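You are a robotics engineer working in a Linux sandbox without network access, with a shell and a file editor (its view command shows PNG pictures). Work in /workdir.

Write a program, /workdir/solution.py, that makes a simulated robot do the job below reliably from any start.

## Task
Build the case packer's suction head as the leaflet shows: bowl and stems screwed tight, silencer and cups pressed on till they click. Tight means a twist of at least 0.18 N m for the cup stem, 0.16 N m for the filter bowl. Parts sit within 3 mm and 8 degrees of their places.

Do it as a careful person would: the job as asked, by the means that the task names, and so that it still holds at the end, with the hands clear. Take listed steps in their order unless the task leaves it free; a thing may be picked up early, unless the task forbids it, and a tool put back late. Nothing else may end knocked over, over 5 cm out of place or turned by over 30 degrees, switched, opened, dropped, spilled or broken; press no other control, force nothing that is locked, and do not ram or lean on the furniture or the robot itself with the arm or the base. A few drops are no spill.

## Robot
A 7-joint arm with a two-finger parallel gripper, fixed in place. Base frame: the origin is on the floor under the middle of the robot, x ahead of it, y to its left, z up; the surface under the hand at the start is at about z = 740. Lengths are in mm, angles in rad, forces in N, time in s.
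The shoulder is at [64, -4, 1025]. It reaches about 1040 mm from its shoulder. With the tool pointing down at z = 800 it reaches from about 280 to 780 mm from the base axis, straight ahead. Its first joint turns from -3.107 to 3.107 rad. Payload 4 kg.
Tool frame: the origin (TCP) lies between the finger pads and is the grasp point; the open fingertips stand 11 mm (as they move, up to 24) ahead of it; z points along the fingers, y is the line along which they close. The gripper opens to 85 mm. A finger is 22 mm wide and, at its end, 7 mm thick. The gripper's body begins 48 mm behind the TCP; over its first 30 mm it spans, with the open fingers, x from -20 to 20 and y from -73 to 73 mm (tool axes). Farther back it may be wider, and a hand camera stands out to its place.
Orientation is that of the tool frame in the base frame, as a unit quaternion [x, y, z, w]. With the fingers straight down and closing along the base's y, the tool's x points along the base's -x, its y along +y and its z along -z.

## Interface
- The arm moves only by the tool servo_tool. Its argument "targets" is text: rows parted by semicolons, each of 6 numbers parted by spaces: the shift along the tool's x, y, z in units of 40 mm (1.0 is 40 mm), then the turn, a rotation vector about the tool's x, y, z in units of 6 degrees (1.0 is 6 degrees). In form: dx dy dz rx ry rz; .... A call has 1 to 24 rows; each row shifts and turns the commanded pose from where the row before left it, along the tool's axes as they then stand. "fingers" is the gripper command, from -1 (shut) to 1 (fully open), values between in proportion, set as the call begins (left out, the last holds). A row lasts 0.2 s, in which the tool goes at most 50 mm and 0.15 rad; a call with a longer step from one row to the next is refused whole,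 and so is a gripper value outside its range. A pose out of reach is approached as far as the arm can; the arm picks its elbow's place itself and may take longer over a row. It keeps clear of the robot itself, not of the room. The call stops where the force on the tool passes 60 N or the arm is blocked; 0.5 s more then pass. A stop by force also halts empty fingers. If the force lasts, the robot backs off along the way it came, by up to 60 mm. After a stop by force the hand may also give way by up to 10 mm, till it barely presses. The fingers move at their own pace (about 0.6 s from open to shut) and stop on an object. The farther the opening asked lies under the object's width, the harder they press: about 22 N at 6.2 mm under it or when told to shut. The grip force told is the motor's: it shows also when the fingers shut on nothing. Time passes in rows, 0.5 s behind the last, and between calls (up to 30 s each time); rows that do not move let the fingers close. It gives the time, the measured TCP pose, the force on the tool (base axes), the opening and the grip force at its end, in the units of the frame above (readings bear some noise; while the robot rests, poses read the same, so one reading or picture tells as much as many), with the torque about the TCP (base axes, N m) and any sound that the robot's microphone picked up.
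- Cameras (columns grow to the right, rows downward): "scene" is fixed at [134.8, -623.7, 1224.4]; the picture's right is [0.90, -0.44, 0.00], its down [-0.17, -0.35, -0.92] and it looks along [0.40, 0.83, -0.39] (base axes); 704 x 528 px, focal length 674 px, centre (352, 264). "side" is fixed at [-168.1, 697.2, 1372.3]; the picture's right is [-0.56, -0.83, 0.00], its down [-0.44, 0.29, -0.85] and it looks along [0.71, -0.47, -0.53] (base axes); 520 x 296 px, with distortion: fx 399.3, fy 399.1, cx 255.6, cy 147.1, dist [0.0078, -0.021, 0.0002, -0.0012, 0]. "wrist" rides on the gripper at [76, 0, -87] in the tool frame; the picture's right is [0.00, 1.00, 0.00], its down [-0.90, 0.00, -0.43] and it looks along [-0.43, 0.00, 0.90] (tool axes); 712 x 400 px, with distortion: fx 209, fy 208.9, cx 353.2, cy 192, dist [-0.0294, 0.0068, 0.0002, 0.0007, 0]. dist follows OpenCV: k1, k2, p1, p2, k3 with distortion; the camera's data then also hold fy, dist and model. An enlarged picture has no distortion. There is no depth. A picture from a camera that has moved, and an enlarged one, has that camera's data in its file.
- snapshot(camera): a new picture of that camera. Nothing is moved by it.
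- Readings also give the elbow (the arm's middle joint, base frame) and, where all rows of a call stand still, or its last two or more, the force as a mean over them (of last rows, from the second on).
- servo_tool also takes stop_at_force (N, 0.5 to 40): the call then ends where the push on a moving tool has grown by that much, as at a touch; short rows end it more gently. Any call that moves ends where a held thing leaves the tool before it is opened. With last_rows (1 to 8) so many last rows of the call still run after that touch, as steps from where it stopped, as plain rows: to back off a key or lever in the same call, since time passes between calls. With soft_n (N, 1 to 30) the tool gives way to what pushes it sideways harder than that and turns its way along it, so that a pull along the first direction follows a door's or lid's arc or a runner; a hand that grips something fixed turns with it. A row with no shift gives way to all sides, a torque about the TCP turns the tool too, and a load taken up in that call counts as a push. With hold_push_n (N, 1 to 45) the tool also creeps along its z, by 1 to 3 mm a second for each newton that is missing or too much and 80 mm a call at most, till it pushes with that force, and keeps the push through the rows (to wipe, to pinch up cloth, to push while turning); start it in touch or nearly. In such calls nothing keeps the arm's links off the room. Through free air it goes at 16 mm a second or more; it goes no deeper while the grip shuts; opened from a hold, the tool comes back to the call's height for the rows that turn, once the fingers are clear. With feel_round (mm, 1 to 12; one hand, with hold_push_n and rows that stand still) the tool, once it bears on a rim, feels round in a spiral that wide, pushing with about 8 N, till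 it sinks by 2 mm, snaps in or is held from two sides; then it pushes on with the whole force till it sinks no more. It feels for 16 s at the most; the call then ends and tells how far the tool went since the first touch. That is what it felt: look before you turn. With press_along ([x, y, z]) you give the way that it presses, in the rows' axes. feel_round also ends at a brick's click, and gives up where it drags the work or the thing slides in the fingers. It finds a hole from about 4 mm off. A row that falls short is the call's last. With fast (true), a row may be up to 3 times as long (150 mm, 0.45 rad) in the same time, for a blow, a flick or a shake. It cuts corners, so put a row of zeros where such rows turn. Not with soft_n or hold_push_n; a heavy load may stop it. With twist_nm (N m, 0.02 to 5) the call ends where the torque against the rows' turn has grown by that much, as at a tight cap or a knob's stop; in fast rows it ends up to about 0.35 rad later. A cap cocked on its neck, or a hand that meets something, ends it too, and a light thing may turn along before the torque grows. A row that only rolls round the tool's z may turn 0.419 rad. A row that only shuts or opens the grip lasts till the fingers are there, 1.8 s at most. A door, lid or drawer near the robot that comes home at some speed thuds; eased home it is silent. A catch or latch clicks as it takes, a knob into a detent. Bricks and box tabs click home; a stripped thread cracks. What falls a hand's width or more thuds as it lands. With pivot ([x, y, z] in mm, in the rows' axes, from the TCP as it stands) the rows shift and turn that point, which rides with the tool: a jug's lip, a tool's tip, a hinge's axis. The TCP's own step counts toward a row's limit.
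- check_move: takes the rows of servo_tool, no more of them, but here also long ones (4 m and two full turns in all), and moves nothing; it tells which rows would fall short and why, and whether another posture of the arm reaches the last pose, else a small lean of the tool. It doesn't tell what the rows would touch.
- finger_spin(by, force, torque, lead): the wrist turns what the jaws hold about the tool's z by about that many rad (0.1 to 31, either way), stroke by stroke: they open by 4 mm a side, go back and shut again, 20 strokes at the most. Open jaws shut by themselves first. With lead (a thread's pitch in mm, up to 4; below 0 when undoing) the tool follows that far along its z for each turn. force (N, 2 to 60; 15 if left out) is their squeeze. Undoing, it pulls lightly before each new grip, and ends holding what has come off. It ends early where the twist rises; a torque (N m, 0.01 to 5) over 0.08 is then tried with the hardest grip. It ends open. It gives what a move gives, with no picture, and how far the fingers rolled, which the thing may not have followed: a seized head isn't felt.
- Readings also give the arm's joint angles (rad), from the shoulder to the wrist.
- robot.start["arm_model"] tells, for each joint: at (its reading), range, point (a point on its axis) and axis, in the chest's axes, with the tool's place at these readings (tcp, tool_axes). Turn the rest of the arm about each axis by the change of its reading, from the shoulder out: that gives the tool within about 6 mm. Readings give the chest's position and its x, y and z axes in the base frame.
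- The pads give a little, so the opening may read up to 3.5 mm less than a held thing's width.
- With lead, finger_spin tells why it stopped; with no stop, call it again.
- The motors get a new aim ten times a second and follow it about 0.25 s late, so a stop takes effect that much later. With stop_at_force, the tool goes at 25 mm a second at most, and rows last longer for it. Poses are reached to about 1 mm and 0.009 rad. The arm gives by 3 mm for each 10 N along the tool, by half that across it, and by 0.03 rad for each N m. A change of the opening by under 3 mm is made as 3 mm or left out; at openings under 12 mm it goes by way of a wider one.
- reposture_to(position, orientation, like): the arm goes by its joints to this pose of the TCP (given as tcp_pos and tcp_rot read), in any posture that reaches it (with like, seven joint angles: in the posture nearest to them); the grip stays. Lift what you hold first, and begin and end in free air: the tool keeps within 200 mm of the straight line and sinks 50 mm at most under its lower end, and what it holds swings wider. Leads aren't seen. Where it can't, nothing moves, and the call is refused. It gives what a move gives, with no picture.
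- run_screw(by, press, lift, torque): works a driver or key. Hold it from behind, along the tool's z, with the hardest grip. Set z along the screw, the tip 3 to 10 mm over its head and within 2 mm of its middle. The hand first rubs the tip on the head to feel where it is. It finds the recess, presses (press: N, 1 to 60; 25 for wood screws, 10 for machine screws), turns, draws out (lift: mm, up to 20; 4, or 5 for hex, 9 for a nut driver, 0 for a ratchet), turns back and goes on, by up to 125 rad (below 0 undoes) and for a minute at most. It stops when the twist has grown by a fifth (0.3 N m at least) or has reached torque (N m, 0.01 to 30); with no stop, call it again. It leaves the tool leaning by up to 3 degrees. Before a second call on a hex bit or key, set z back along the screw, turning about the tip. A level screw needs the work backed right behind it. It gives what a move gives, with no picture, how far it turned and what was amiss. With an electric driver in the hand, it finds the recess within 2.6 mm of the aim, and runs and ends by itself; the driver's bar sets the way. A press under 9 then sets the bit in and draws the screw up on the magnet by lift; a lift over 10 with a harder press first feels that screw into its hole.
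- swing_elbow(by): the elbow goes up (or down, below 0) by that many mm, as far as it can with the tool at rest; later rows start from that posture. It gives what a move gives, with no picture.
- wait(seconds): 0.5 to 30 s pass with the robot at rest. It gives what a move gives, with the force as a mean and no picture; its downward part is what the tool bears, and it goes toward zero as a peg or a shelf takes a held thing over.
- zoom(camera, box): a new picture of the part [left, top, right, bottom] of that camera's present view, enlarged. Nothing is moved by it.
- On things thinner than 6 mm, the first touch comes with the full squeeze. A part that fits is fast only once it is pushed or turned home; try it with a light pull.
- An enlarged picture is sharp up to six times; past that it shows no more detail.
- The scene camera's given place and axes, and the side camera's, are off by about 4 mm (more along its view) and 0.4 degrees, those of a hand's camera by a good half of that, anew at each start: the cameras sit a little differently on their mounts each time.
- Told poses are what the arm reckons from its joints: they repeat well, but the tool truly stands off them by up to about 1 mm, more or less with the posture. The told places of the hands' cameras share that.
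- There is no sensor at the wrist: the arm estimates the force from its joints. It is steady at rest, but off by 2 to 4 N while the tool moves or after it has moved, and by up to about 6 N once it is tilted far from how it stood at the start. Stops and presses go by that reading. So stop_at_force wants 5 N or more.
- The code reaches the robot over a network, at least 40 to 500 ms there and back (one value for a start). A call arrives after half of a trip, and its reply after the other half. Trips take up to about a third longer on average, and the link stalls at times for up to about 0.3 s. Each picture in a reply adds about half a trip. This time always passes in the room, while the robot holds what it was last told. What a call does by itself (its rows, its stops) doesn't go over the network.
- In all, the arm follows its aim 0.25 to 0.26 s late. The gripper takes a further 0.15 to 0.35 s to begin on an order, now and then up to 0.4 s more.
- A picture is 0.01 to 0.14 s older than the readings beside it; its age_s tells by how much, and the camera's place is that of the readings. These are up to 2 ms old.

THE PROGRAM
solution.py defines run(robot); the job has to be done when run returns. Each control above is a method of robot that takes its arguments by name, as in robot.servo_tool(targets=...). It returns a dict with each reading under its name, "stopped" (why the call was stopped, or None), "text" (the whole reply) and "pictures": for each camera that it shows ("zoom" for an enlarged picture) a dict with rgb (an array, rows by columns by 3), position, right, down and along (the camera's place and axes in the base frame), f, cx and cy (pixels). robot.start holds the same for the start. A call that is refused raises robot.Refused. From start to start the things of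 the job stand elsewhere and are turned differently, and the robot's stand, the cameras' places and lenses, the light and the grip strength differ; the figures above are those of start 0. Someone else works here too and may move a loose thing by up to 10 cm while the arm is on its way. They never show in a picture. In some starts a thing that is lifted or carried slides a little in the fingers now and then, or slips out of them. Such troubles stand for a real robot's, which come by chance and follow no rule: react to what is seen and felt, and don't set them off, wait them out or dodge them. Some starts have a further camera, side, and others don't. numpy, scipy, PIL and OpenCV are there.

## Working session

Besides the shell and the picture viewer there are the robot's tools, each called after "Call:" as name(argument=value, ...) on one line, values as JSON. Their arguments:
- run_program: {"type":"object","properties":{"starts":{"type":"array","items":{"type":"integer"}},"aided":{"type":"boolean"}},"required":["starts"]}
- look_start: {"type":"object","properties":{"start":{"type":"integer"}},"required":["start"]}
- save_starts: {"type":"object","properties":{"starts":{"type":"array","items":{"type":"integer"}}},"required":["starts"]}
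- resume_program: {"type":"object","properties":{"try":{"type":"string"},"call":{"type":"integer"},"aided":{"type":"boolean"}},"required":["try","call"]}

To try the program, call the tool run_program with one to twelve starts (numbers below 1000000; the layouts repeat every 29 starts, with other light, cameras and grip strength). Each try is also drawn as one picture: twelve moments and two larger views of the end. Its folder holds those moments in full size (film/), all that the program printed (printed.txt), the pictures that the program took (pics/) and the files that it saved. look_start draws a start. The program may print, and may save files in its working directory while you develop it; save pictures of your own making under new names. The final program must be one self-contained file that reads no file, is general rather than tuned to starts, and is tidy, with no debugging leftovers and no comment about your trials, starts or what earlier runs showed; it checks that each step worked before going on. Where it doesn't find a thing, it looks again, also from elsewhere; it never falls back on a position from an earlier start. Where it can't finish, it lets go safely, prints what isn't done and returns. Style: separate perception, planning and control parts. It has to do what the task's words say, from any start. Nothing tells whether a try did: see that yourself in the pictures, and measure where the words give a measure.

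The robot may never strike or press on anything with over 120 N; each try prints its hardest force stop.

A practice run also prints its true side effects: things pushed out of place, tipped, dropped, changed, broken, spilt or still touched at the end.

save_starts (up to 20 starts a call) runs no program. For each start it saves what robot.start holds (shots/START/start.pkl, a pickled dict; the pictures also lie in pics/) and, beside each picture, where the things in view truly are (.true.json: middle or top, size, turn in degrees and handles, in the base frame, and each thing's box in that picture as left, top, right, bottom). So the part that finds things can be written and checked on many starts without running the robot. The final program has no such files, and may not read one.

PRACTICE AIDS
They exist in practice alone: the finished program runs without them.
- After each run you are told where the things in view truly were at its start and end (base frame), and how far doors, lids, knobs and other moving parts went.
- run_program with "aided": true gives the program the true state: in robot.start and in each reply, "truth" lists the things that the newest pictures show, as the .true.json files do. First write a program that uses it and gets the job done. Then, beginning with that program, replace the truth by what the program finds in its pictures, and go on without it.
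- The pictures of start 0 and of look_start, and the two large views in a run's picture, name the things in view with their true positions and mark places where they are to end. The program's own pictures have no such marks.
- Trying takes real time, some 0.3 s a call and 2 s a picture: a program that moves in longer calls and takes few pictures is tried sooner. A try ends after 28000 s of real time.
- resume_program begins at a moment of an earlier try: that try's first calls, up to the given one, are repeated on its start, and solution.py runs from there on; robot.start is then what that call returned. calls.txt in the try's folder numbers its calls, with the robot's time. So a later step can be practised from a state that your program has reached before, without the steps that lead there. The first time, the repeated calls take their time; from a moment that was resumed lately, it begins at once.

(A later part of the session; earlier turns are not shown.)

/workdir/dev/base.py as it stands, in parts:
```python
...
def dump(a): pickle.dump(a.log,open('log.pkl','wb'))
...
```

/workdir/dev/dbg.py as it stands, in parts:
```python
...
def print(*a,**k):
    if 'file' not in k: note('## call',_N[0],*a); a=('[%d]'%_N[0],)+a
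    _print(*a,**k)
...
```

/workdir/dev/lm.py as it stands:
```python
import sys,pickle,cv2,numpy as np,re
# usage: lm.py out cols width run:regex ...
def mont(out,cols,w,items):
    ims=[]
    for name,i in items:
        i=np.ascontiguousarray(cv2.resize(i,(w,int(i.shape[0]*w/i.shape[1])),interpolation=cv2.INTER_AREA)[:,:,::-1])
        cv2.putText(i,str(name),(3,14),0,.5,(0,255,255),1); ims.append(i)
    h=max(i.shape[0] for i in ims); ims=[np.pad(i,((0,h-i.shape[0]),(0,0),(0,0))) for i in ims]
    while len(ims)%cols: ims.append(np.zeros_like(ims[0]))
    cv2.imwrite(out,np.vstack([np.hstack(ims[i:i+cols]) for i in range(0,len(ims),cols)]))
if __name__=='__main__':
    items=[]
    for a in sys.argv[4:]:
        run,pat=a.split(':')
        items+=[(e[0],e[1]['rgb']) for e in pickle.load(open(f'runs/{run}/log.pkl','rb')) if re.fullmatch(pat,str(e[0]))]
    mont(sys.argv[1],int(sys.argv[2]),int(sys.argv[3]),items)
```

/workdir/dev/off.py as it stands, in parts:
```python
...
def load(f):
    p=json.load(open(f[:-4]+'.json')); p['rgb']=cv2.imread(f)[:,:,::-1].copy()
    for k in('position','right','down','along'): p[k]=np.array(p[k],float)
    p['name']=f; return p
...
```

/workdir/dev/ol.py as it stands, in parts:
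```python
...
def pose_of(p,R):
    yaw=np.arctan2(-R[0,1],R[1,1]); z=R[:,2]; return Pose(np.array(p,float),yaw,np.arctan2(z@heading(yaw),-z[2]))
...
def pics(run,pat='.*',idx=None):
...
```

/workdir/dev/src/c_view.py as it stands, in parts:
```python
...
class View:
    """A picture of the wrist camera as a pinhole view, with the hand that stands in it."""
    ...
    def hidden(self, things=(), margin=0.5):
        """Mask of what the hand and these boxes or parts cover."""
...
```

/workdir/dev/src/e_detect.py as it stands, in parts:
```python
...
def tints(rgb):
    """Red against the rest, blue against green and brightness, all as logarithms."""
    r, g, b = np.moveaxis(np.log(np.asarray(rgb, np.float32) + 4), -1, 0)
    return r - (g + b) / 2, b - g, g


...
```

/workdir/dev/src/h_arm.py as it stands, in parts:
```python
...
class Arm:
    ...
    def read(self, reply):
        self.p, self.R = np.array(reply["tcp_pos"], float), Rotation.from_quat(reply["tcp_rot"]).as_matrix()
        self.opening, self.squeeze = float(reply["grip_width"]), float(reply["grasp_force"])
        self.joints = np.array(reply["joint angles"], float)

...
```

View /tmp/m.png

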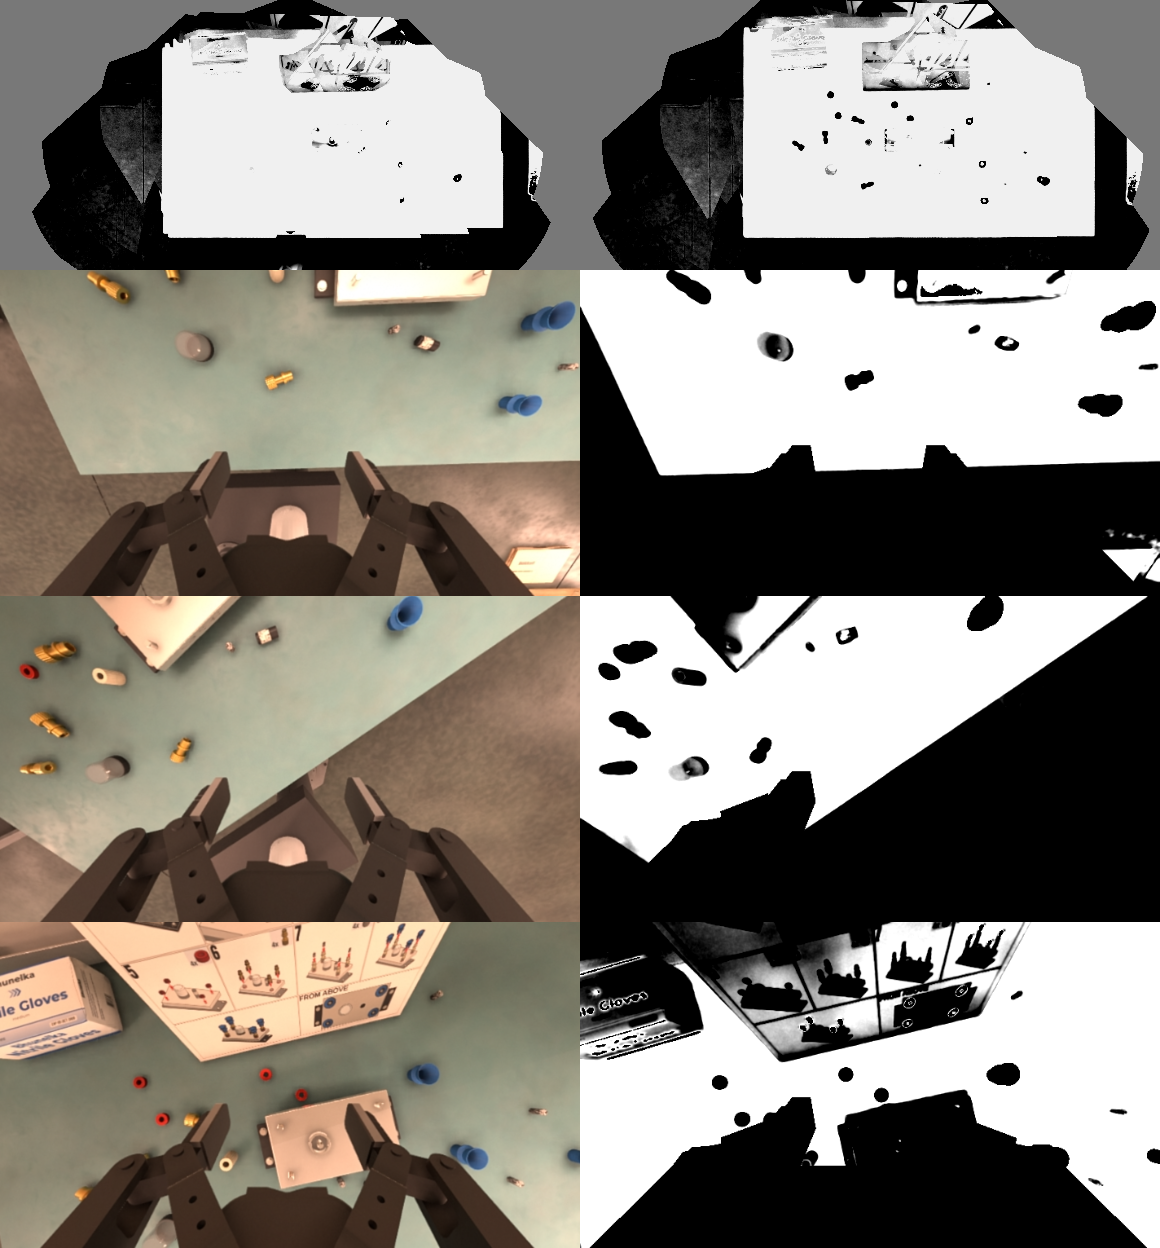

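Call:
save_starts(starts=[1000,1001,1002,1003,1004,1005,1006,1007,1008,1009,1010,1011,1012,1013,1014,1015,1016,1017,1018,1019])

```text
shots/1000: start.pkl, pics/000_scene.true.json, pics/000_wrist.true.json, pics/000_side.true.json
shots/1001: start.pkl, pics/000_scene.true.json, pics/000_wrist.true.json, pics/000_side.true.json
shots/1002: start.pkl, pics/000_scene.true.json, pics/000_wrist.true.json, pics/000_side.true.json
shots/1003: start.pkl, pics/000_scene.true.json, pics/000_wrist.true.json, pics/000_side.true.json
shots/1004: start.pkl, pics/000_scene.true.json, pics/000_wrist.true.json, pics/000_side.true.json
shots/1005: start.pkl, pics/000_scene.true.json, pics/000_wrist.true.json, pics/000_side.true.json
shots/1006: start.pkl, pics/000_scene.true.json, pics/000_wrist.true.json, pics/000_side.true.json
shots/1007: start.pkl, pics/000_scene.true.json, pics/000_wrist.true.json, pics/000_side.true.json
shots/1008: start.pkl, pics/000_scene.true.json, pics/000_wrist.true.json, pics/000_side.true.json
shots/1009: start.pkl, pics/000_scene.true.json, pics/000_wrist.true.json, pics/000_side.true.json
shots/1010: start.pkl, pics/000_scene.true.json, pics/000_wrist.true.json, pics/000_side.true.json
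shots/1011: start.pkl, pics/000_scene.true.json, pics/000_wrist.true.json, pics/000_side.true.json
shots/1012: start.pkl, pics/000_scene.true.json, pics/000_wrist.true.json, pics/000_side.true.json
shots/1013: start.pkl, pics/000_scene.true.json, pics/000_wrist.true.json, pics/000_side.true.json
shots/1014: start.pkl, pics/000_scene.true.json, pics/000_wrist.true.json, pics/000_side.true.json
shots/1015: start.pkl, pics/000_scene.true.json, pics/000_wrist.true.json, pics/000_side.true.json
shots/1016: start.pkl, pics/000_scene.true.json, pics/000_wrist.true.json, pics/000_side.true.json
shots/1017: start.pkl, pics/000_scene.true.json, pics/000_wrist.true.json, pics/000_side.true.json
shots/1018: start.pkl, pics/000_scene.true.json, pics/000_wrist.true.json, pics/000_side.true.json
shots/1019: start.pkl, pics/000_scene.true.json, pics/000_wrist.true.json, pics/000_side.true.json
```

```bash
cd /workdir; ls shots | wc -l; du -sh shots; df -h . | tail -1; cat > /tmp/t10.py <<'EOF'
exec(open('/workdir/dev/ol.py').read())
import matplotlib
EOF
python3 /tmp/t10.py
```

```text
52
179M	shots
/dev/vda        252G   13G   69G  16% /Traceback (most recent call last):
  File "/tmp/t10.py", line 2, in <module>
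    import matplotlib
ModuleNotFoundError: No module named 'matplotlib'
```

Call:
save_starts(starts=[1020,1021,1022,1023,1024,1025,1026,1027,1028,1029,1030,1031,1032,1033,1034,1035,1036,1037,1038,1039])

```text
shots/1020: start.pkl, pics/000_scene.true.json, pics/000_wrist.true.json, pics/000_side.true.json
shots/1021: start.pkl, pics/000_scene.true.json, pics/000_wrist.true.json, pics/000_side.true.json
shots/1022: start.pkl, pics/000_scene.true.json, pics/000_wrist.true.json, pics/000_side.true.json
shots/1023: start.pkl, pics/000_scene.true.json, pics/000_wrist.true.json, pics/000_side.true.json
shots/1024: start.pkl, pics/000_scene.true.json, pics/000_wrist.true.json, pics/000_side.true.json
shots/1025: start.pkl, pics/000_scene.true.json, pics/000_wrist.true.json, pics/000_side.true.json
shots/1026: start.pkl, pics/000_scene.true.json, pics/000_wrist.true.json, pics/000_side.true.json
shots/1027: start.pkl, pics/000_scene.true.json, pics/000_wrist.true.json, pics/000_side.true.json
shots/1028: start.pkl, pics/000_scene.true.json, pics/000_wrist.true.json, pics/000_side.true.json
shots/1029: start.pkl, pics/000_scene.true.json, pics/000_wrist.true.json, pics/000_side.true.json
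shots/1030: start.pkl, pics/000_scene.true.json, pics/000_wrist.true.json, pics/000_side.true.json
shots/1031: start.pkl, pics/000_scene.true.json, pics/000_wrist.true.json, pics/000_side.true.json
shots/1032: start.pkl, pics/000_scene.true.json, pics/000_wrist.true.json, pics/000_side.true.json
shots/1033: start.pkl, pics/000_scene.true.json, pics/000_wrist.true.json, pics/000_side.true.json
shots/1034: start.pkl, pics/000_scene.true.json, pics/000_wrist.true.json, pics/000_side.true.json
shots/1035: start.pkl, pics/000_scene.true.json, pics/000_wrist.true.json, pics/000_side.true.json
shots/1036: start.pkl, pics/000_scene.true.json, pics/000_wrist.true.json, pics/000_side.true.json
shots/1037: start.pkl, pics/000_scene.true.json, pics/000_wrist.true.json, pics/000_side.true.json
shots/1038: start.pkl, pics/000_scene.true.json, pics/000_wrist.true.json, pics/000_side.true.json
shots/1039: start.pkl, pics/000_scene.true.json, pics/000_wrist.true.json, pics/000_side.true.json
```

Call:
save_starts(starts=[1040,1041,1042,1043,1044,1045,1046,1047,1048,1049,1050,1051,1052,1053,1054,1055,1056,1057,1058,1059])

```text
shots/1040: start.pkl, pics/000_scene.true.json, pics/000_wrist.true.json, pics/000_side.true.json
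shots/1041: start.pkl, pics/000_scene.true.json, pics/000_wrist.true.json, pics/000_side.true.json
shots/1042: start.pkl, pics/000_scene.true.json, pics/000_wrist.true.json, pics/000_side.true.json
shots/1043: start.pkl, pics/000_scene.true.json, pics/000_wrist.true.json, pics/000_side.true.json
shots/1044: start.pkl, pics/000_scene.true.json, pics/000_wrist.true.json, pics/000_side.true.json
shots/1045: start.pkl, pics/000_scene.true.json, pics/000_wrist.true.json, pics/000_side.true.json
shots/1046: start.pkl, pics/000_scene.true.json, pics/000_wrist.true.json, pics/000_side.true.json
shots/1047: start.pkl, pics/000_scene.true.json, pics/000_wrist.true.json, pics/000_side.true.json
shots/1048: start.pkl, pics/000_scene.true.json, pics/000_wrist.true.json, pics/000_side.true.json
shots/1049: start.pkl, pics/000_scene.true.json, pics/000_wrist.true.json, pics/000_side.true.json
shots/1050: start.pkl, pics/000_scene.true.json, pics/000_wrist.true.json, pics/000_side.true.json
shots/1051: start.pkl, pics/000_scene.true.json, pics/000_wrist.true.json, pics/000_side.true.json
shots/1052: start.pkl, pics/000_scene.true.json, pics/000_wrist.true.json, pics/000_side.true.json
shots/1053: start.pkl, pics/000_scene.true.json, pics/000_wrist.true.json, pics/000_side.true.json
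shots/1054: start.pkl, pics/000_scene.true.json, pics/000_wrist.true.json, pics/000_side.true.json
shots/1055: start.pkl, pics/000_scene.true.json, pics/000_wrist.true.json, pics/000_side.true.json
shots/1056: start.pkl, pics/000_scene.true.json, pics/000_wrist.true.json, pics/000_side.true.json
shots/1057: start.pkl, pics/000_scene.true.json, pics/000_wrist.true.json, pics/000_side.true.json
shots/1058: start.pkl, pics/000_scene.true.json, pics/000_wrist.true.json, pics/000_side.true.json
shots/1059: start.pkl, pics/000_scene.true.json, pics/000_wrist.true.json, pics/000_side.true.json
```

Call:
save_starts(starts=[1060,1061,1062,1063,1064,1065,1066,1067,1068,1069,1070,1071,1072,1073,1074,1075,1076,1077,1078,1079])

```text
shots/1060: start.pkl, pics/000_scene.true.json, pics/000_wrist.true.json, pics/000_side.true.json
shots/1061: start.pkl, pics/000_scene.true.json, pics/000_wrist.true.json, pics/000_side.true.json
shots/1062: start.pkl, pics/000_scene.true.json, pics/000_wrist.true.json, pics/000_side.true.json
shots/1063: start.pkl, pics/000_scene.true.json, pics/000_wrist.true.json, pics/000_side.true.json
shots/1064: start.pkl, pics/000_scene.true.json, pics/000_wrist.true.json, pics/000_side.true.json
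shots/1065: start.pkl, pics/000_scene.true.json, pics/000_wrist.true.json, pics/000_side.true.json
shots/1066: start.pkl, pics/000_scene.true.json, pics/000_wrist.true.json, pics/000_side.true.json
shots/1067: start.pkl, pics/000_scene.true.json, pics/000_wrist.true.json, pics/000_side.true.json
shots/1068: start.pkl, pics/000_scene.true.json, pics/000_wrist.true.json, pics/000_side.true.json
shots/1069: start.pkl, pics/000_scene.true.json, pics/000_wrist.true.json, pics/000_side.true.json
shots/1070: start.pkl, pics/000_scene.true.json, pics/000_wrist.true.json, pics/000_side.true.json
shots/1071: start.pkl, pics/000_scene.true.json, pics/000_wrist.true.json, pics/000_side.true.json
shots/1072: start.pkl, pics/000_scene.true.json, pics/000_wrist.true.json, pics/000_side.true.json
shots/1073: start.pkl, pics/000_scene.true.json, pics/000_wrist.true.json, pics/000_side.true.json
shots/1074: start.pkl, pics/000_scene.true.json, pics/000_wrist.true.json, pics/000_side.true.json
shots/1075: start.pkl, pics/000_scene.true.json, pics/000_wrist.true.json, pics/000_side.true.json
shots/1076: start.pkl, pics/000_scene.true.json, pics/000_wrist.true.json, pics/000_side.true.json
shots/1077: start.pkl, pics/000_scene.true.json, pics/000_wrist.true.json, pics/000_side.true.json
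shots/1078: start.pkl, pics/000_scene.true.json, pics/000_wrist.true.json, pics/000_side.true.json
shots/1079: start.pkl, pics/000_scene.true.json, pics/000_wrist.true.json, pics/000_side.true.json
```

Call:
save_starts(starts=[1080,1081,1082,1083,1084,1085,1086,1087,1088,1089,1090,1091,1092,1093,1094,1095,1096,1097,1098,1099])

```text
shots/1080: start.pkl, pics/000_scene.true.json, pics/000_wrist.true.json, pics/000_side.true.json
shots/1081: start.pkl, pics/000_scene.true.json, pics/000_wrist.true.json, pics/000_side.true.json
shots/1082: start.pkl, pics/000_scene.true.json, pics/000_wrist.true.json, pics/000_side.true.json
shots/1083: start.pkl, pics/000_scene.true.json, pics/000_wrist.true.json, pics/000_side.true.json
shots/1084: start.pkl, pics/000_scene.true.json, pics/000_wrist.true.json, pics/000_side.true.json
shots/1085: start.pkl, pics/000_scene.true.json, pics/000_wrist.true.json, pics/000_side.true.json
shots/1086: start.pkl, pics/000_scene.true.json, pics/000_wrist.true.json, pics/000_side.true.json
shots/1087: start.pkl, pics/000_scene.true.json, pics/000_wrist.true.json, pics/000_side.true.json
shots/1088: start.pkl, pics/000_scene.true.json, pics/000_wrist.true.json, pics/000_side.true.json
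shots/1089: start.pkl, pics/000_scene.true.json, pics/000_wrist.true.json, pics/000_side.true.json
shots/1090: start.pkl, pics/000_scene.true.json, pics/000_wrist.true.json, pics/000_side.true.json
shots/1091: start.pkl, pics/000_scene.true.json, pics/000_wrist.true.json, pics/000_side.true.json
shots/1092: start.pkl, pics/000_scene.true.json, pics/000_wrist.true.json, pics/000_side.true.json
shots/1093: start.pkl, pics/000_scene.true.json, pics/000_wrist.true.json, pics/000_side.true.json
shots/1094: start.pkl, pics/000_scene.true.json, pics/000_wrist.true.json, pics/000_side.true.json
shots/1095: start.pkl, pics/000_scene.true.json, pics/000_wrist.true.json, pics/000_side.true.json
shots/1096: start.pkl, pics/000_scene.true.json, pics/000_wrist.true.json, pics/000_side.true.json
shots/1097: start.pkl, pics/000_scene.true.json, pics/000_wrist.true.json, pics/000_side.true.json
shots/1098: start.pkl, pics/000_scene.true.json, pics/000_wrist.true.json, pics/000_side.true.json
shots/1099: start.pkl, pics/000_scene.true.json, pics/000_wrist.true.json, pics/000_side.true.json
```

```bash
cd /workdir; cat > /tmp/t10.py <<'EOF'
exec(open('/workdir/dev/ol.py').read())
rows=[]
for d in sorted(glob.glob('/workdir/shots/*/start.pkl'),key=lambda s:int(s.split('/')[-2])):
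    st=pickle.load(open(d,'rb')); n=int(d.split('/')[-2])
    pic=st['pictures']['wrist']
    v=View(pic,pose_of(st['tcp_pos'],Rotation.from_quat(st['tcp_rot']).as_matrix()),st['grip_width'])
    rgb=cv2.GaussianBlur(v.rgb.astype(np.float32), (0, 0), 0.7)
    warm, cool, light = tints(rgb)
    hand, fingers = v.hidden(margin=2.5) | ~v.valid, v.hidden(margin=-3.0) & v.valid
    neutral = np.median(warm[fingers]), np.median(cool[fingers])
    tinted = ~hand & (warm < neutral[0] - 0.14) & (np.abs(cool - neutral[1]) < 0.22)
    t=[np.median(x[tinted]) for x in (warm,cool,light)]
    g=pic['rgb'][...,1].astype(np.float32); noise=np.median(np.abs(g-cv2.blur(g,(3,3)))[tinted])
    rows.append((n,*neutral,t[0]-neutral[0],t[1]-neutral[1],np.median(v.rgb[tinted][:,1]),np.median(v.rgb[fingers][:,1]),(v.rgb.max(2)>=250).mean(),noise,tinted.mean()))
R=np.array(rows); pickle.dump(R,open('/tmp/light.pkl','wb'))
print(len(R)); 
for q in (0,2,10,50,90,98,100): print(q,np.percentile(R[:,1:],q,0))
for r in R:
    if abs(r[1])>0.16 or abs(r[2])>0.13 or r[5]<95 or r[5]>195 or r[7]>0.08 or r[3]>-0.23: print(int(r[0]),r[1:])
EOF
python3 /tmp/t10.py
```

```text
132
0 [-0.14 -0.1  -0.32  0.   97.   24.    0.    0.33  0.29]
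2 [ -0.13  -0.08  -0.31   0.01 110.24  26.62   0.     0.44   0.33]
10 [ -0.09  -0.06  -0.3    0.01 119.1   32.     0.     0.44   0.41]
50 [ -0.    -0.    -0.29   0.03 145.5   43.     0.     0.67   0.54]
90 [  0.08   0.07  -0.27   0.05 181.8   58.9    0.02   1.21   0.6 ]
98 [  0.13   0.09  -0.25   0.06 199.9   65.     0.03   1.33   0.62]
100 [  0.13   0.11  -0.24   0.06 207.    69.     0.14   1.33   0.63]
2 [ -0.05   0.02  -0.28   0.05 198.    45.     0.01   0.89   0.53]
19 [ -0.14   0.11  -0.26   0.03 198.    61.     0.14   0.67   0.43]
1013 [  0.07  -0.08  -0.29   0.06 207.    39.     0.01   0.67   0.47]
1043 [  0.13  -0.08  -0.29   0.05 203.    65.     0.04   0.67   0.36]
1082 [  0.01   0.    -0.28   0.04 207.    54.     0.01   0.44   0.55]
```

```bash
cd /workdir; ls runs/035_start105 runs/035_start105/pics | head -40; cat > /tmp/t11.py <<'EOF'
exec(open('/workdir/dev/ol.py').read())
for v in pics('035_start105'):
    rgb=cv2.GaussianBlur(v.rgb.astype(np.float32), (0, 0), 0.7)
    fingers=v.hidden(margin=-3.0) & v.valid
    print(v.name,np.median(v.rgb[fingers],0),v.rgb.max((0,1)),[(v.rgb[...,0]==k).sum() for k in (235,240,245,250,252,253,254,255)])
v=pics('035_start105',idx=[11])[0]
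EOF
python3 /tmp/t11.py
```

```text
runs/035_start105:
calls.txt
film
film.png
log.txt
pics
pics.pkl
printed.txt
solution.py

runs/035_start105/pics:
000_scene.json
000_scene.png
000_side.json
000_side.png
000_wrist.json
000_wrist.png
003_wrist.json
003_wrist.png
006_wrist.json
006_wrist.png
008_wrist.json
008_wrist.png
010_wrist.json
010_wrist.png
013_wrist.json
013_wrist.png
015_wrist.json
015_wrist.png
017_wrist.json
017_wrist.png
020_wrist.json
020_wrist.png
022_wrist.json
022_wrist.png
024_wrist.json
024_wrist.png
027_wrist.json
027_wrist.png
029_wrist.json
0 c3 <face_table<survey [56. 41. 31.] [255 255 244] [np.int64(91), np.int64(101), np.int64(122), np.int64(191), np.int64(225), np.int64(331), np.int64(2183), np.int64(10224)]
1 c5 <face_table<survey [58. 42. 32.] [255 255 255] [np.int64(127), np.int64(166), np.int64(177), np.int64(178), np.int64(279), np.int64(405), np.int64(1949), np.int64(9028)]
2 c7 <survey [71. 53. 43.] [255 248 211] [np.int64(112), np.int64(141), np.int64(156), np.int64(164), np.int64(183), np.int64(165), np.int64(320), np.int64(707)]
3 c9 <survey [59. 44. 35.] [255 255 240] [np.int64(143), np.int64(246), np.int64(341), np.int64(340), np.int64(359), np.int64(483), np.int64(1414), np.int64(5071)]
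4 c11 <survey [57. 42. 32.] [255 255 255] [np.int64(127), np.int64(132), np.int64(168), np.int64(212), np.int64(304), np.int64(476), np.int64(1714), np.int64(8356)]
5 c13 <survey [64. 48. 39.] [255 255 233] [np.int64(104), np.int64(81), np.int64(121), np.int64(124), np.int64(179), np.int64(235), np.int64(1235), np.int64(5422)]
6 c15 <survey [70. 52. 43.] [255 252 211] [np.int64(347), np.int64(301), np.int64(258), np.int64(365), np.int64(391), np.int64(421), np.int64(726), np.int64(1467)]
7 c17 <survey [73. 54. 44.] [255 255 235] [np.int64(138), np.int64(231), np.int64(220), np.int64(283), np.int64(303), np.int64(387), np.int64(1101), np.int64(4547)]
8 c19 <survey [65. 47. 36.] [255 255 240] [np.int64(415), np.int64(381), np.int64(434), np.int64(664), np.int64(817), np.int64(1130), np.int64(6273), np.int64(32105)]
9 c21 <survey [62. 44. 32.] [255 248 212] [np.int64(484), np.int64(559), np.int64(555), np.int64(781), np.int64(994), np.int64(1356), np.int64(6399), np.int64(32571)]
10 c23 <survey [57. 39. 29.] [255 247 197] [np.int64(387), np.int64(429), np.int64(481), np.int64(551), np.int64(787), np.int64(1043), np.int64(5648), np.int64(27675)]
11 c25 <survey [57. 41. 31.] [255 226 194] [np.int64(113), np.int64(137), np.int64(166), np.int64(293), np.int64(447), np.int64(602), np.int64(2297), np.int64(7746)]
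12 c27 <survey [65. 47. 37.] [255 236 206] [np.int64(346), np.int64(199), np.int64(143), np.int64(199), np.int64(239), np.int64(324), np.int64(1949), np.int64(9546)]
13 c30 <survey [57. 42. 34.] [255 254 216] [np.int64(255), np.int64(388), np.int64(268), np.int64(374), np.int64(450), np.int64(597), np.int64(1215), np.int64(3809)]
14 c32 <survey [53. 39. 30.] [255 255 247] [np.int64(132), np.int64(198), np.int64(303), np.int64(246), np.int64(341), np.int64(470), np.int64(1643), np.int64(7908)]
15 c34 <survey [55. 40. 31.] [255 255 255] [np.int64(82), np.int64(88), np.int64(137), np.int64(391), np.int64(819), np.int64(1167), np.int64(2456), np.int64(9502)]
16 c36 <survey [56. 42. 34.] [255 255 225] [np.int64(243), np.int64(251), np.int64(398), np.int64(257), np.int64(304), np.int64(398), np.int64(1005), np.int64(2949)]
17 c38 <survey [71. 54. 44.] [255 255 219] [np.int64(191), np.int64(304), np.int64(278), np.int64(238), np.int64(295), np.int64(413), np.int64(1165), np.int64(3260)]
18 c40 <survey [66. 49. 40.] [255 255 255] [np.int64(166), np.int64(148), np.int64(150), np.int64(236), np.int64(327), np.int64(478), np.int64(3385), np.int64(14941)]
19 c42 <survey [56. 41. 31.] [255 255 252] [np.int64(108), np.int64(99), np.int64(139), np.int64(244), np.int64(416), np.int64(642), np.int64(3691), np.int64(15383)]
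20 c44 <survey [54. 38. 28.] [255 255 243] [np.int64(333), np.int64(169), np.int64(123), np.int64(161), np.int64(282), np.int64(348), np.int64(758), np.int64(2868)]
21 c46 <survey [54. 39. 29.] [255 253 217] [np.int64(107), np.int64(145), np.int64(142), np.int64(158), np.int64(201), np.int64(234), np.int64(1265), np.int64(5751)]
22 c48 <survey [62. 46. 36.] [255 253 226] [np.int64(242), np.int64(142), np.int64(81), np.int64(110), np.int64(119), np.int64(193), np.int64(462), np.int64(1578)]
23 c50 <survey [77. 57. 46.] [255 240 211] [np.int64(52), np.int64(93), np.int64(148), np.int64(145), np.int64(136), np.int64(185), np.int64(276), np.int64(818)]
24 c52 <survey [62. 45. 34.] [255 222 200] [np.int64(79), np.int64(98), np.int64(94), np.int64(158), np.int64(226), np.int64(313), np.int64(1774), np.int64(6681)]
25 c54 <survey [60. 42. 31.] [255 249 206] [np.int64(860), np.int64(310), np.int64(253), np.int64(395), np.int64(459), np.int64(640), np.int64(3478), np.int64(17521)]
26 c56 <survey [61. 42. 31.] [255 232 194] [np.int64(635), np.int64(430), np.int64(475), np.int64(780), np.int64(1016), np.int64(1452), np.int64(8025), np.int64(42588)]
27 c58 <survey [60. 42. 31.] [255 254 213] [np.int64(583), np.int64(875), np.int64(594), np.int64(763), np.int64(937), np.int64(1185), np.int64(7919), np.int64(38818)]
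28 c60 <survey [68. 50. 39.] [255 252 225] [np.int64(253), np.int64(364), np.int64(532), np.int64(663), np.int64(853), np.int64(1002), np.int64(3825), np.int64(17752)]
29 c62 <survey [75. 57. 46.] [255 255 220] [np.int64(285), np.int64(358), np.int64(401), np.int64(381), np.int64(427), np.int64(510), np.int64(1405), np.int64(5130)]
30 c64 <survey [67. 51. 41.] [255 255 243] [np.int64(51), np.int64(69), np.int64(95), np.int64(119), np.int64(169), np.int64(270), np.int64(1407), np.int64(6169)]
31 c66 <survey [59. 43. 33.] [255 255 255] [np.int64(83), np.int64(120), np.int64(187), np.int64(221), np.int64(330), np.int64(431), np.int64(1880), np.int64(8748)]
32 c68 <survey [62. 46. 37.] [255 255 252] [np.int64(90), np.int64(88), np.int64(121), np.int64(243), np.int64(400), np.int64(600), np.int64(2106), np.int64(7497)]
33 c70 <survey [80. 60. 50.] [255 254 228] [np.int64(59), np.int64(59), np.int64(99), np.int64(138), np.int64(178), np.int64(275), np.int64(965), np.int64(3993)]
34 c72 <survey [72. 53. 42.] [255 239 199] [np.int64(129), np.int64(109), np.int64(108), np.int64(108), np.int64(179), np.int64(232), np.int64(882), np.int64(3104)]
35 c74 <survey [66. 48. 37.] [255 251 218] [np.int64(419), np.int64(294), np.int64(349), np.int64(309), np.int64(435), np.int64(539), np.int64(2314), np.int64(11178)]
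36 c76 <survey [57. 39. 29.] [255 250 196] [np.int64(366), np.int64(394), np.int64(504), np.int64(645), np.int64(724), np.int64(1023), np.int64(5325), np.int64(27194)]
37 c78 <survey [60. 42. 31.] [255 249 206] [np.int64(412), np.int64(479), np.int64(574), np.int64(821), np.int64(968), np.int64(1204), np.int64(6091), np.int64(30683)]
38 c80 <survey [59. 42. 32.] [255 255 223] [np.int64(686), np.int64(585), np.int64(411), np.int64(396), np.int64(482), np.int64(709), np.int64(4981), np.int64(24413)]
39 c82 <survey [68. 50. 40.] [255 247 206] [np.int64(249), np.int64(182), np.int64(110), np.int64(99), np.int64(141), np.int64(198), np.int64(802), np.int64(3694)]
```

Call:
look_start(start=105)

```text
clock: 0.0
tcp_pos: [455.0, 67.1, 1102.9]
tcp_rot: [0.0, 1.0, 0.0, 0.0]
contact_force: [0.0, 0.0, 0.0]
wrist_torque: [0.0, 0.0, 0.0]
grip_width: 85.3
grasp_force: 0.2
joint angles: [-0.576, 0.382, -1.101, 1.414, 0.34, 1.548, 2.637]
elbow: [183.0, -90.0, 1416.9]
chest position: [0.2, 0.1, 1025.0]
chest axes: [[1.0, -0.0002, 0.0], [0.0002, 1.0, 0.0], [0.0, 0.0, 1.0]]
pictures: runs/041_start105/pics/000_scene.png, runs/041_start105/pics/000_wrist.png, runs/041_start105/pics/000_side.png
```

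```bash
cd /workdir; python3 -c "
import cv2,numpy as np
ims=[cv2.imread(p) for p in ('runs/035_start105/pics/000_wrist.png','runs/035_start105/pics/000_scene.png','runs/035_start105/pics/003_wrist.png')]
ims=[cv2.resize(i,(int(i.shape[1]*300/i.shape[0]),300)) for i in ims]
cv2.imwrite('/tmp/m.png',np.hstack(ims))"; ls runs | tail -30
```

```text
032_start27
032_start28
032_start75
032_start87
032_start88
034_start26
034_start27
034_start28
034_start49
034_start50
034_start51
034_start52
034_start53
034_start54
034_start55
034_start56
034_start57
035_start100
035_start101
035_start105
035_start106
035_start84
035_start86
035_start89
035_start90
035_start92
035_start95
035_start96
035_start99
041_start105
```

View /tmp/m.png

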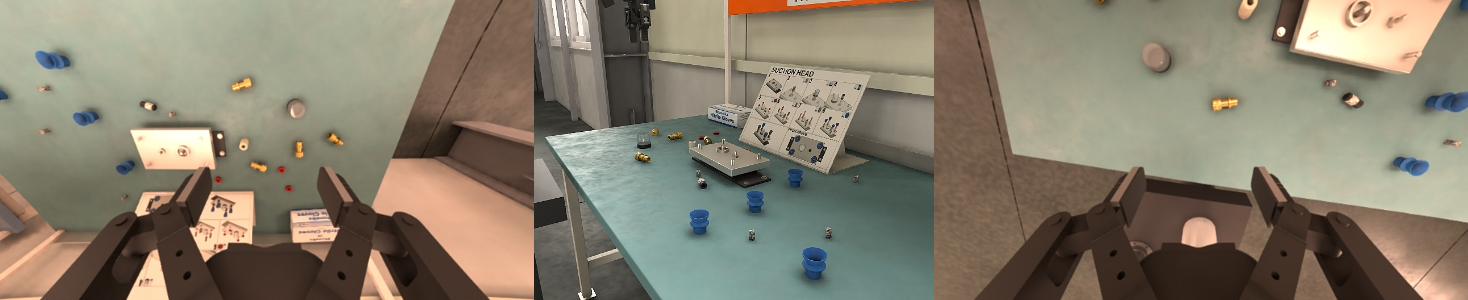

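```bash
cd /workdir; cat dev/src/h_arm.py; sed -n 1,60p dev/src/d_edges.py
```

```text
# ======================================================================================
# Control
# ======================================================================================


class Setback(Exception):
    """A step did not work out, but may be tried again."""


class OutOfReach(Setback):
    """The arm did not get to a pose."""


class Failure(Exception):
    """The job can't go on."""


class Arm:
    """Moves the arm and the fingers and takes pictures."""

    ROW_SHIFT, ROW_TURN, ROW_ROLL, ROWS_PER_CALL = 48.0, 0.146, 0.4, 24

    def __init__(self, robot):
        self.robot = robot
        self.mount = np.zeros(6)
        self.sounds = []
        self.holding = False
        self.read(robot.start)
        wide = View(robot.start["pictures"]["wrist"], self.pose, self.opening)
        self.lens, self.picture_size = wide.K, wide.size
        self.camera_axes = self.R.T @ wide.axes
        self.camera_bias = wide.origin - self.p - self.R @ CAMERA_IN_TOOL

    def read(self, reply):
        self.p, self.R = np.array(reply["tcp_pos"], float), Rotation.from_quat(reply["tcp_rot"]).as_matrix()
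        self.opening, self.squeeze = float(reply["grip_width"]), float(reply["grasp_force"])
        self.joints = np.array(reply["joint angles"], float)

    def call(self, tool, **arguments):
        try:
            reply = getattr(self.robot, tool)(**arguments)
        except self.robot.Refused as refusal:
            raise OutOfReach(str(refusal)) from refusal
        if "tcp_pos" in reply:
            self.read(reply)
        if reply.get("heard"):
            self.sounds.append(str(reply["heard"]))
        return reply

    @property
    def pose(self):
        yaw = np.arctan2(-self.R[0, 1], self.R[1, 1])
        return Pose(self.p, yaw, np.arctan2(self.R[:, 2] @ heading(yaw), -self.R[2, 2]))

    @property
    def latched(self):
        """Whether a push fit has been heard to click home, and not to come off since."""
        heard = " ".join(self.sounds)
        return heard.rfind("snap") > heard.rfind("pop")

    @property
    def shut(self):
        """Whether the fingers have closed on nothing."""
        return self.opening < 5.0

    @property
    def grips(self):
        """Whether the fingers press on something."""
        return not self.shut and self.squeeze > 0.7

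    @property
    def wrist_flipped(self):
        """Whether the wrist has gone over to its other posture, which is short of room to roll."""
        return abs(self.joints[4]) > 2.0

    def miss(self, pose):
        """How far the tool is from the pose, in mm and in rad."""
        return norm(pose.p - self.p), Rotation.from_matrix(self.R.T @ pose.R).magnitude()

    def run_rows(self, rows, **options):
        """Runs rows of shifts (mm) and turns (rad); returns why it stopped early, if it did."""
        units = np.repeat([40.0, np.radians(6)], 3)
        for first in range(0, len(rows), self.ROWS_PER_CALL):
            text = "; ".join(" ".join(f"{value:.5f}" for value in row / units)
                             for row in rows[first:first + self.ROWS_PER_CALL])
            stopped = self.call("servo_tool", targets=text, **options)["stopped"]
            if self.holding and ("left the tool" in (stopped or "") or self.shut):
                raise Setback("the part slipped in the fingers")
            if stopped:
                return stopped
        return None

    def follow(self, poses, step=ROW_SHIFT, **options):
        p, R, rows = self.p, self.R, []
        for pose in poses:
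            shift, turn = pose.p - p, Rotation.from_matrix(R.T @ pose.R).as_rotvec()
            if norm(shift) > 0.5 or norm(turn) > 0.005 or pose is poses[-1]:
                count = int(max(norm(shift) / step, norm(turn) / self.ROW_TURN)) + 1
                rows += [np.r_[shift @ R @ rot(turn * i / count), turn] / count for i in range(count)]
                p, R = pose.p, pose.R
        return self.run_rows(rows, **options)

    def travel(self, route, tolerance=3.0, **options):
        """Follows the route through free air and corrects what is left at its end."""
        goal = route[-1]
        stopped = self.follow(route, **options)
        for _ in range(2):
            distance, angle = self.miss(goal)
            if distance > 20 or angle > 0.15 or (distance < tolerance and angle < 0.01 + 0.005 * tolerance):
                break
            stopped = self.follow([goal], stop_at_force=10.0)
        distance, angle = self.miss(goal)
        if distance > tolerance + 2.5 or angle > 0.06:
            raise OutOfReach(stopped or "the arm did not get to a pose")

    def feel_along(self, poses, force=6.0, step=1.6):
        """Creeps through the poses; tells whether it touched something on the way."""
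        return self.follow(poses, step, stop_at_force=force) is not None

    def creep(self, poses):
        """Goes through the poses at a pace that stops at a touch; tells whether it got to the last."""
        for way in (poses, poses[-1:]):
            touched = self.feel_along(way, force=8.0, step=5.0)
            if self.miss(poses[-1])[0] < (2.0 if touched else 4.0):
                return True
        return False

    def grip(self, opening):
        self.run_rows([np.zeros(6)], fingers=finger_command(opening))

    def grip_lightly(self, opening):
        """Closes on a soft thing; the fingers may overshoot, and it takes a moment to spring back."""
        for _ in range(3):
            self.grip(opening)
            self.wait(2.0)
            if self.grips and self.opening > opening - 0.7:
                return
            self.grip(opening + 9)
            self.wait(1.0)
        self.grip(opening)
        self.wait(2.0)

    def release(self, opening):
        self.holding = False
        self.grip(opening)

    def press(self, force, seconds, **options):
        """Pushes along the fingers with that force."""
        self.run_rows([np.zeros(6)] * round(seconds / 0.2), hold_push_n=force, **options)

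    def spin(self, pitch, torque):
        """Screws in for a while; tells whether the twist stopped it."""
        self.holding = False
        stopped = self.call("finger_spin", by=31.0, force=20, torque=torque, lead=pitch)["stopped"] or ""
        return "rose to the torque" in stopped or "turns too hard" in stopped

    def unwind(self, yaw):
        """Rolls the open hand back to that yaw, the way that keeps the last joint off its limits."""
        roll = self.joints[6] + wrap(roll_of(self.pose) - self.joints[6]) - roll_of(replace(self.pose, yaw=yaw))
        count = int(abs(roll) / self.ROW_ROLL) + 1
        self.run_rows([np.r_[np.zeros(5), roll / count]] * count)

    def untwist(self):
        """Puts the elbow back up where the arm's joints have wound toward their limits."""
        plain = joints_for(self.pose)
        if plain is not None and np.abs(self.joints - plain).max() < 0.5:
            return
        for z in (980.0, 1010.0, 1040.0, 1000.0):
            pose = within_reach(Pose(self.p, easy_yaw(self.p)).at_height(z), 640.0)
            with suppress(OutOfReach):
                self.call("reposture_to", position=pose.p.tolist(), like=joints_for(pose).tolist(),
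                          orientation=Rotation.from_matrix(pose.R).as_quat().tolist())
                return

    def wait(self, seconds):
        self.call("wait", seconds=seconds)

    def view(self, picture):
        """The picture as a view; its camera also tells where the tool has settled since the last move."""
        position = np.array(picture["position"], float) - self.camera_bias
        self.R = np.stack([picture[axis] for axis in ("right", "down", "along")], 1) @ self.camera_axes.T
        self.p = position - self.R @ CAMERA_IN_TOOL
        return View({**picture, "position": position}, self.pose, self.opening, self.mount)

    def look(self):
        return self.view(self.call("snapshot", camera="wrist")["pictures"]["wrist"])

    def look_at(self, points):
        """An enlarged view that takes in the points."""
        local = ((points - self.p) @ self.R - CAMERA_IN_TOOL) @ self.camera_axes
        pixels = local[:, :2] / np.maximum(local[:, 2:], 10.0) * self.lens[0, 0] + self.lens[:2, 2]
        low, high = np.clip(pixels.min(0), 0, self.picture_size), np.clip(pixels.max(0), 0, self.picture_size)
        half = self.picture_size / 2 * np.clip(((high - low + 8) / self.picture_size).max(), 1 / 6, 0.98)
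        centre = np.clip((low + high) / 2, half, self.picture_size - half)
        box = [int(round(value)) for value in (*(centre - half), *(centre + half))]
        return self.view(self.call("zoom", camera="wrist", box=box)["pictures"]["zoom"])


def finger_command(opening):
    return float(np.clip(2 * opening / WIDE_OPEN - 1, -1, 1))


def outline(part, view):
    """Points and tangents of the part's silhouette, creases and rims that face the camera."""
    kind = part.kind
    nodes = kind.profile + kind.rims
    points = part.circles(nodes, 56).reshape(-1, 3)
    tangents = unit(np.cross(part.axis, points - part.middle))
    creases = sharp_nodes(kind)
    marked = np.repeat([node in creases or node in kind.rims for node in nodes], 56)
    eye_height, eye_radius = part.local(view.origin)
    open_to_view = np.repeat([node in kind.rims and node[1] < kind.radius_at(node[0]) - 1
                              and (eye_height > kind.length if node[0] > 3 else eye_height < 0) for node in nodes], 56)
    toward = unit(view.origin - part.at(eye_height))
    sideways = np.cross(part.axis, toward)
    limbs = []
    for (h0, r0), (h1, r1) in zip(kind.profile, kind.profile[1:]):
        slope = (r1 - r0) / max(h1 - h0, 1e-6)
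        cosine = (r0 + slope * (eye_height - h0)) / max(eye_radius, 1e-6)
        if h1 - h0 > 2 and abs(cosine) < 1:
            for side in (-1, 1):
                radial = cosine * toward + side * np.sqrt(1 - cosine ** 2) * sideways
                limbs += [(part.at(h) + (r0 + slope * (h - h0)) * radial, unit(part.axis + slope * radial))
                          for h in np.arange(h0 + 0.8, h1 - 0.5, 1.3)]
    if limbs:
        limb_points, limb_tangents = np.array(limbs).transpose(1, 0, 2)
        points, tangents = np.vstack([points, limb_points]), np.vstack([tangents, limb_tangents])
        marked, open_to_view = (np.pad(flags, (0, len(limbs))) for flags in (marked, open_to_view))
    steps = np.geomspace(0.6, 70, 40)[:, None]
    rays = unit(view.origin - points)[:, None]
    seen = ~part.contains(points[:, None] + steps * rays, 0.05).any(1) | open_to_view
    silhouette = ~part.contains(points[:, None] - steps * rays, 0.05).any(1)
    keep = seen & (silhouette | marked)
    return points[keep], tangents[keep], silhouette[keep]


def sharp_nodes(kind):
    """The profile's nodes at which the surface bends outward by much."""
    nodes = np.array([(0, 0), *kind.profile, (kind.length, 0)], float)
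    direction = np.arctan2(*np.diff(nodes, axis=0).T)
    return [node for node, bend in zip(kind.profile, np.diff(direction)) if bend > 1.0]


class Edges:
    """Strength of a view's edges across given directions, from 0 to 1."""

    def __init__(self, view, blur=0.0):
        self.view = view
        tone = cv2.GaussianBlur(view.tone, (0, 0), blur) if blur > 0.3 else view.tone
        gx, gy = (cv2.Sobel(tone, cv2.CV_32F, *order) / 8 for order in ((1, 0), (0, 1)))
        self.tensor = np.dstack([dot(gx, gx), dot(gx, gy), dot(gy, gy)])
        grain = np.sqrt(np.median(self.tensor[::3, ::3, 0] + self.tensor[::3, ::3, 2]))
        self.middling = 2 * grain + 0.12 / np.hypot(1.0, blur / 1.3)

    def gradient(self, pixels, normals):
        xx, xy, yy = np.moveaxis(self.view.lookup(self.tensor, pixels), -1, 0)
        nx, ny = np.moveaxis(normals, -1, 0)
        over = np.maximum(xx * nx * nx + 2 * xy * nx * ny + yy * ny * ny, 0.0)
        return np.maximum(np.sqrt(over) - np.sqrt(np.maximum(xx + yy - over, 0.0)), 0.0)

    def strength(self, pixels, normals):
        gradient = self.gradient(pixels, normals)
```

```bash
cd /workdir; grep -n "" runs/035_start106/log.txt | grep -A400 -m1 "^[0-9]*:512 " | grep -v "  fit" | grep -E "update_parts|##|choose|find_on|measure_held|^[0-9]+:5[12][0-9] " | cut -c1-260 | head -60
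```

```text
1015:512 servo grip<release<let_go<set_down<fetch {'fingers': 0.22, 'n': 1} 1503.9 | [618.7, -311.7, 788.5] | F: [-0.6, 0.5, 1.2] | T: [0.03, -0.09, 0.18] | w: 52.4 | g: 0.1 | q: [-0.651, 0.922, -0.267, 1.335, 0.328, 0.714, -0.229]
1016:513 servo let_go<set_down<fetch {'n': 2} 1505.0 | [613.7, -308.8, 815.2] | F: [-0.9, -0.4, -0.8] | T: [0.23, -0.18, 0.06] | w: 52.4 | g: 0.0 | q: [-0.658, 0.871, -0.278, 1.346, 0.314, 0.754, -0.22]
1017:   choose cup [ 621. -312.  760.] up roll 0 tilt 0 lean 0 end 0 slack 16 aside 0 (0.1s)
1018:514 servo travel<travel<close_in<fetch {'fingers': 0.32, 'n': 4} 1506.6 | [621.3, -312.6, 815.0] | F: [-0.8, -0.6, 0.0] | T: [0.15, -0.1, 0.08] | w: 56.4 | g: 0.0 | q: [-0.579, 1.018, -0.173, 0.967, 0.159, 1.175, -0.077]
1019:515 zoom close_in<fetch pic 153 
1022:516 servo creep<reach<grasp {'stop_at_force': 8.0, 'n': 6} 1509.1 | [620.9, -312.6, 786.2] | F: [-0.3, 0.4, 0.8] | T: [0.09, 0.0, 0.14] | w: 56.4 | g: 0.0 | q: [-0.578, 1.045, -0.164, 1.005, 0.159, 1.1, -0.087]
1023:517 servo grip<grip_lightly<grasp<take<fetch {'fingers': -0.15, 'n': 1} 1511.2 | [621.0, -312.5, 787.5] | F: [-1.0, 0.6, 1.3] | T: [0.03, -0.1, 0.19] | w: 34.0 | g: 24.8 | q: [-0.579, 1.042, -0.166, 1.007, 0.159, 1.1, -0.087]
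1024:518 wait wait<grip_lightly<grasp<take<fetch {'seconds': 2.0} 1513.9 | [621.0, -312.8, 786.7] | F: [-1.1, 0.0, 0.5] | T: [0.06, -0.09, 0.23] | w: 37.3 | g: 4.7 | q: [-0.579, 1.044, -0.166, 1.007, 0.159, 1.098, -0.087]
1025:519 servo take<fetch {'n': 2} 1514.9 | [621.1, -313.0, 815.1] | F: [-1.1, -0.5, 0.5] | T: [0.15, -0.08, 0.08] | w: 36.5 | g: 1.7 | q: [-0.579, 1.009, -0.166, 0.986, 0.152, 1.154, -0.082]
1026:520 zoom measure_held<take<fetch pic 154 
1029:   measure_held True held [ 0.19 -0.14 27.2 ] [ 0. -0. -1.] (1.6s)
1030:521 servo travel<travel<align {'n': 10} 1518.0 | [687.4, -138.1, 958.6] | F: [-0.9, -0.7, 0.2] | T: [0.16, -0.07, 0.09] | w: 35.6 | g: 0.1 | q: [-0.276, 0.911, -0.192, 0.724, 0.161, 1.522, -0.07] | heard: thud | stopped in row 10: the held thing left the 
1031:## call 521 Setback: the part slipped in the fingers.
1032:522 wait wait<resume {'seconds': 2.0} 1520.7 | [687.4, -138.3, 959.0] | F: [-0.8, -0.4, 0.0] | T: [0.12, -0.07, 0.08] | w: 35.6 | g: 0.0 | q: [-0.279, 0.909, -0.194, 0.724, 0.157, 1.522, -0.068]
1033:523 servo travel<travel<revisit<finish {'fingers': 0.41, 'n': 3} 1521.9 | [687.3, -137.9, 940.4] | F: [-1.5, -0.6, -0.9] | T: [0.24, -0.08, 0.14] | w: 60.8 | g: 0.1 | q: [-0.281, 0.915, -0.192, 0.771, 0.157, 1.468, -0.073]
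1034:524 zoom examine<revisit<finish<resume pic 155 
1038:525 servo travel<travel<nudge {'fingers': 0.98, 'n': 14} 1526.0 | [688.3, -138.8, 940.6] | F: [-1.9, -0.8, -0.2] | T: [0.23, -0.31, 0.04] | w: 84.8 | g: 0.0 | q: [-0.377, 0.944, -0.473, 0.771, 0.374, 1.484, 1.41]
1039:526 servo creep<nudge {'stop_at_force': 8.0, 'n': 13} 1529.3 | [686.6, -138.3, 880.7] | F: [-0.9, 0.5, -0.6] | T: [-0.02, -0.05, 0.07] | w: 84.8 | g: 0.1 | q: [-0.386, 0.979, -0.456, 0.895, 0.386, 1.333, 1.374]
1040:527 servo grip<nudge<revisit<finish {'fingers': -0.02, 'n': 1} 1531.0 | [686.6, -138.2, 880.7] | F: [-0.7, 0.4, -0.6] | T: [-0.01, -0.04, 0.06] | w: 41.6 | g: 0.1 | q: [-0.386, 0.979, -0.456, 0.897, 0.386, 1.333, 1.374]
1041:528 wait wait<nudge<revisit<finish<resume {'seconds': 0.5} 1532.2 | [686.6, -138.2, 880.7] | F: [-0.7, 0.5, -0.6] | T: [-0.01, -0.04, 0.06] | w: 41.6 | g: 0.1 | q: [-0.386, 0.979, -0.456, 0.897, 0.386, 1.333, 1.374]
1042:529 servo grip<nudge<revisit<finish {'fingers': 0.41, 'n': 1} 1533.4 | [686.6, -138.2, 880.7] | F: [-0.7, 0.4, -0.6] | T: [-0.01, -0.04, 0.05] | w: 60.5 | g: 0.2 | q: [-0.386, 0.979, -0.456, 0.897, 0.386, 1.333, 1.374]
1064:   update_parts  (0.2s)
1169:   find_on_plate None (67.1s)
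1171:552 snapshot look_from<search_table<choose pic 164 
1173:554 snapshot look_from<search_table<choose pic 165 
1175:556 snapshot look_from<search_table<choose pic 166 
1177:558 snapshot look_from<search_table<choose pic 167 
1179:560 snapshot look_from<search_table<choose pic 168 
1181:562 snapshot look_from<search_table<choose pic 169 
1183:564 snapshot look_from<search_table<choose pic 170 
1185:566 snapshot look_from<search_table<choose pic 171 
1187:568 snapshot look_from<search_table<choose pic 172 
1189:570 snapshot look_from<search_table<choose pic 173 
1191:572 snapshot look_from<search_table<choose pic 174 
1193:574 snapshot look_from<search_table<choose pic 175 
1195:576 snapshot look_from<search_table<choose pic 176 
1197:578 snapshot look_from<search_table<choose pic 177 
1199:580 snapshot look_from<search_table<choose pic 178 
1201:582 snapshot look_from<search_table<choose pic 179 
1202:   update_parts cup [ 941. -290.  759.] yaw80 (6.6s)
1204:584 zoom view_plate<search_plate<choose pic 180 
1206:586 zoom view_plate<search_plate<choose pic 181 
1208:588 zoom view_plate<search_plate<choose pic 182 
1210:590 zoom view_plate<search_plate<choose pic 183 
1307:   find_on_plate None (60.4s)
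1309:592 snapshot look_from<search_table<choose pic 184 
1311:594 snapshot look_from<search_table<choose pic 185 
1313:596 snapshot look_from<search_table<choose pic 186 
1315:598 snapshot look_from<search_table<choose pic 187 
1317:600 snapshot look_from<search_table<choose pic 188 
1319:602 snapshot look_from<search_table<choose pic 189 
1321:604 snapshot look_from<search_table<choose pic 190 
1323:606 snapshot look_from<search_table<choose pic 191 
1325:608 snapshot look_from<search_table<choose pic 192 
1327:610 snapshot look_from<search_table<choose pic 193 
1329:612 snapshot look_from<search_table<choose pic 194 
1330:   update_parts cup [ 941. -290.  759.] yaw80 (4.2s)
1332:614 snapshot look_from<search_table<choose pic 195 
1334:616 snapshot look_from<search_table<choose pic 196 
1336:618 snapshot look_from<search_table<choose pic 197 
```

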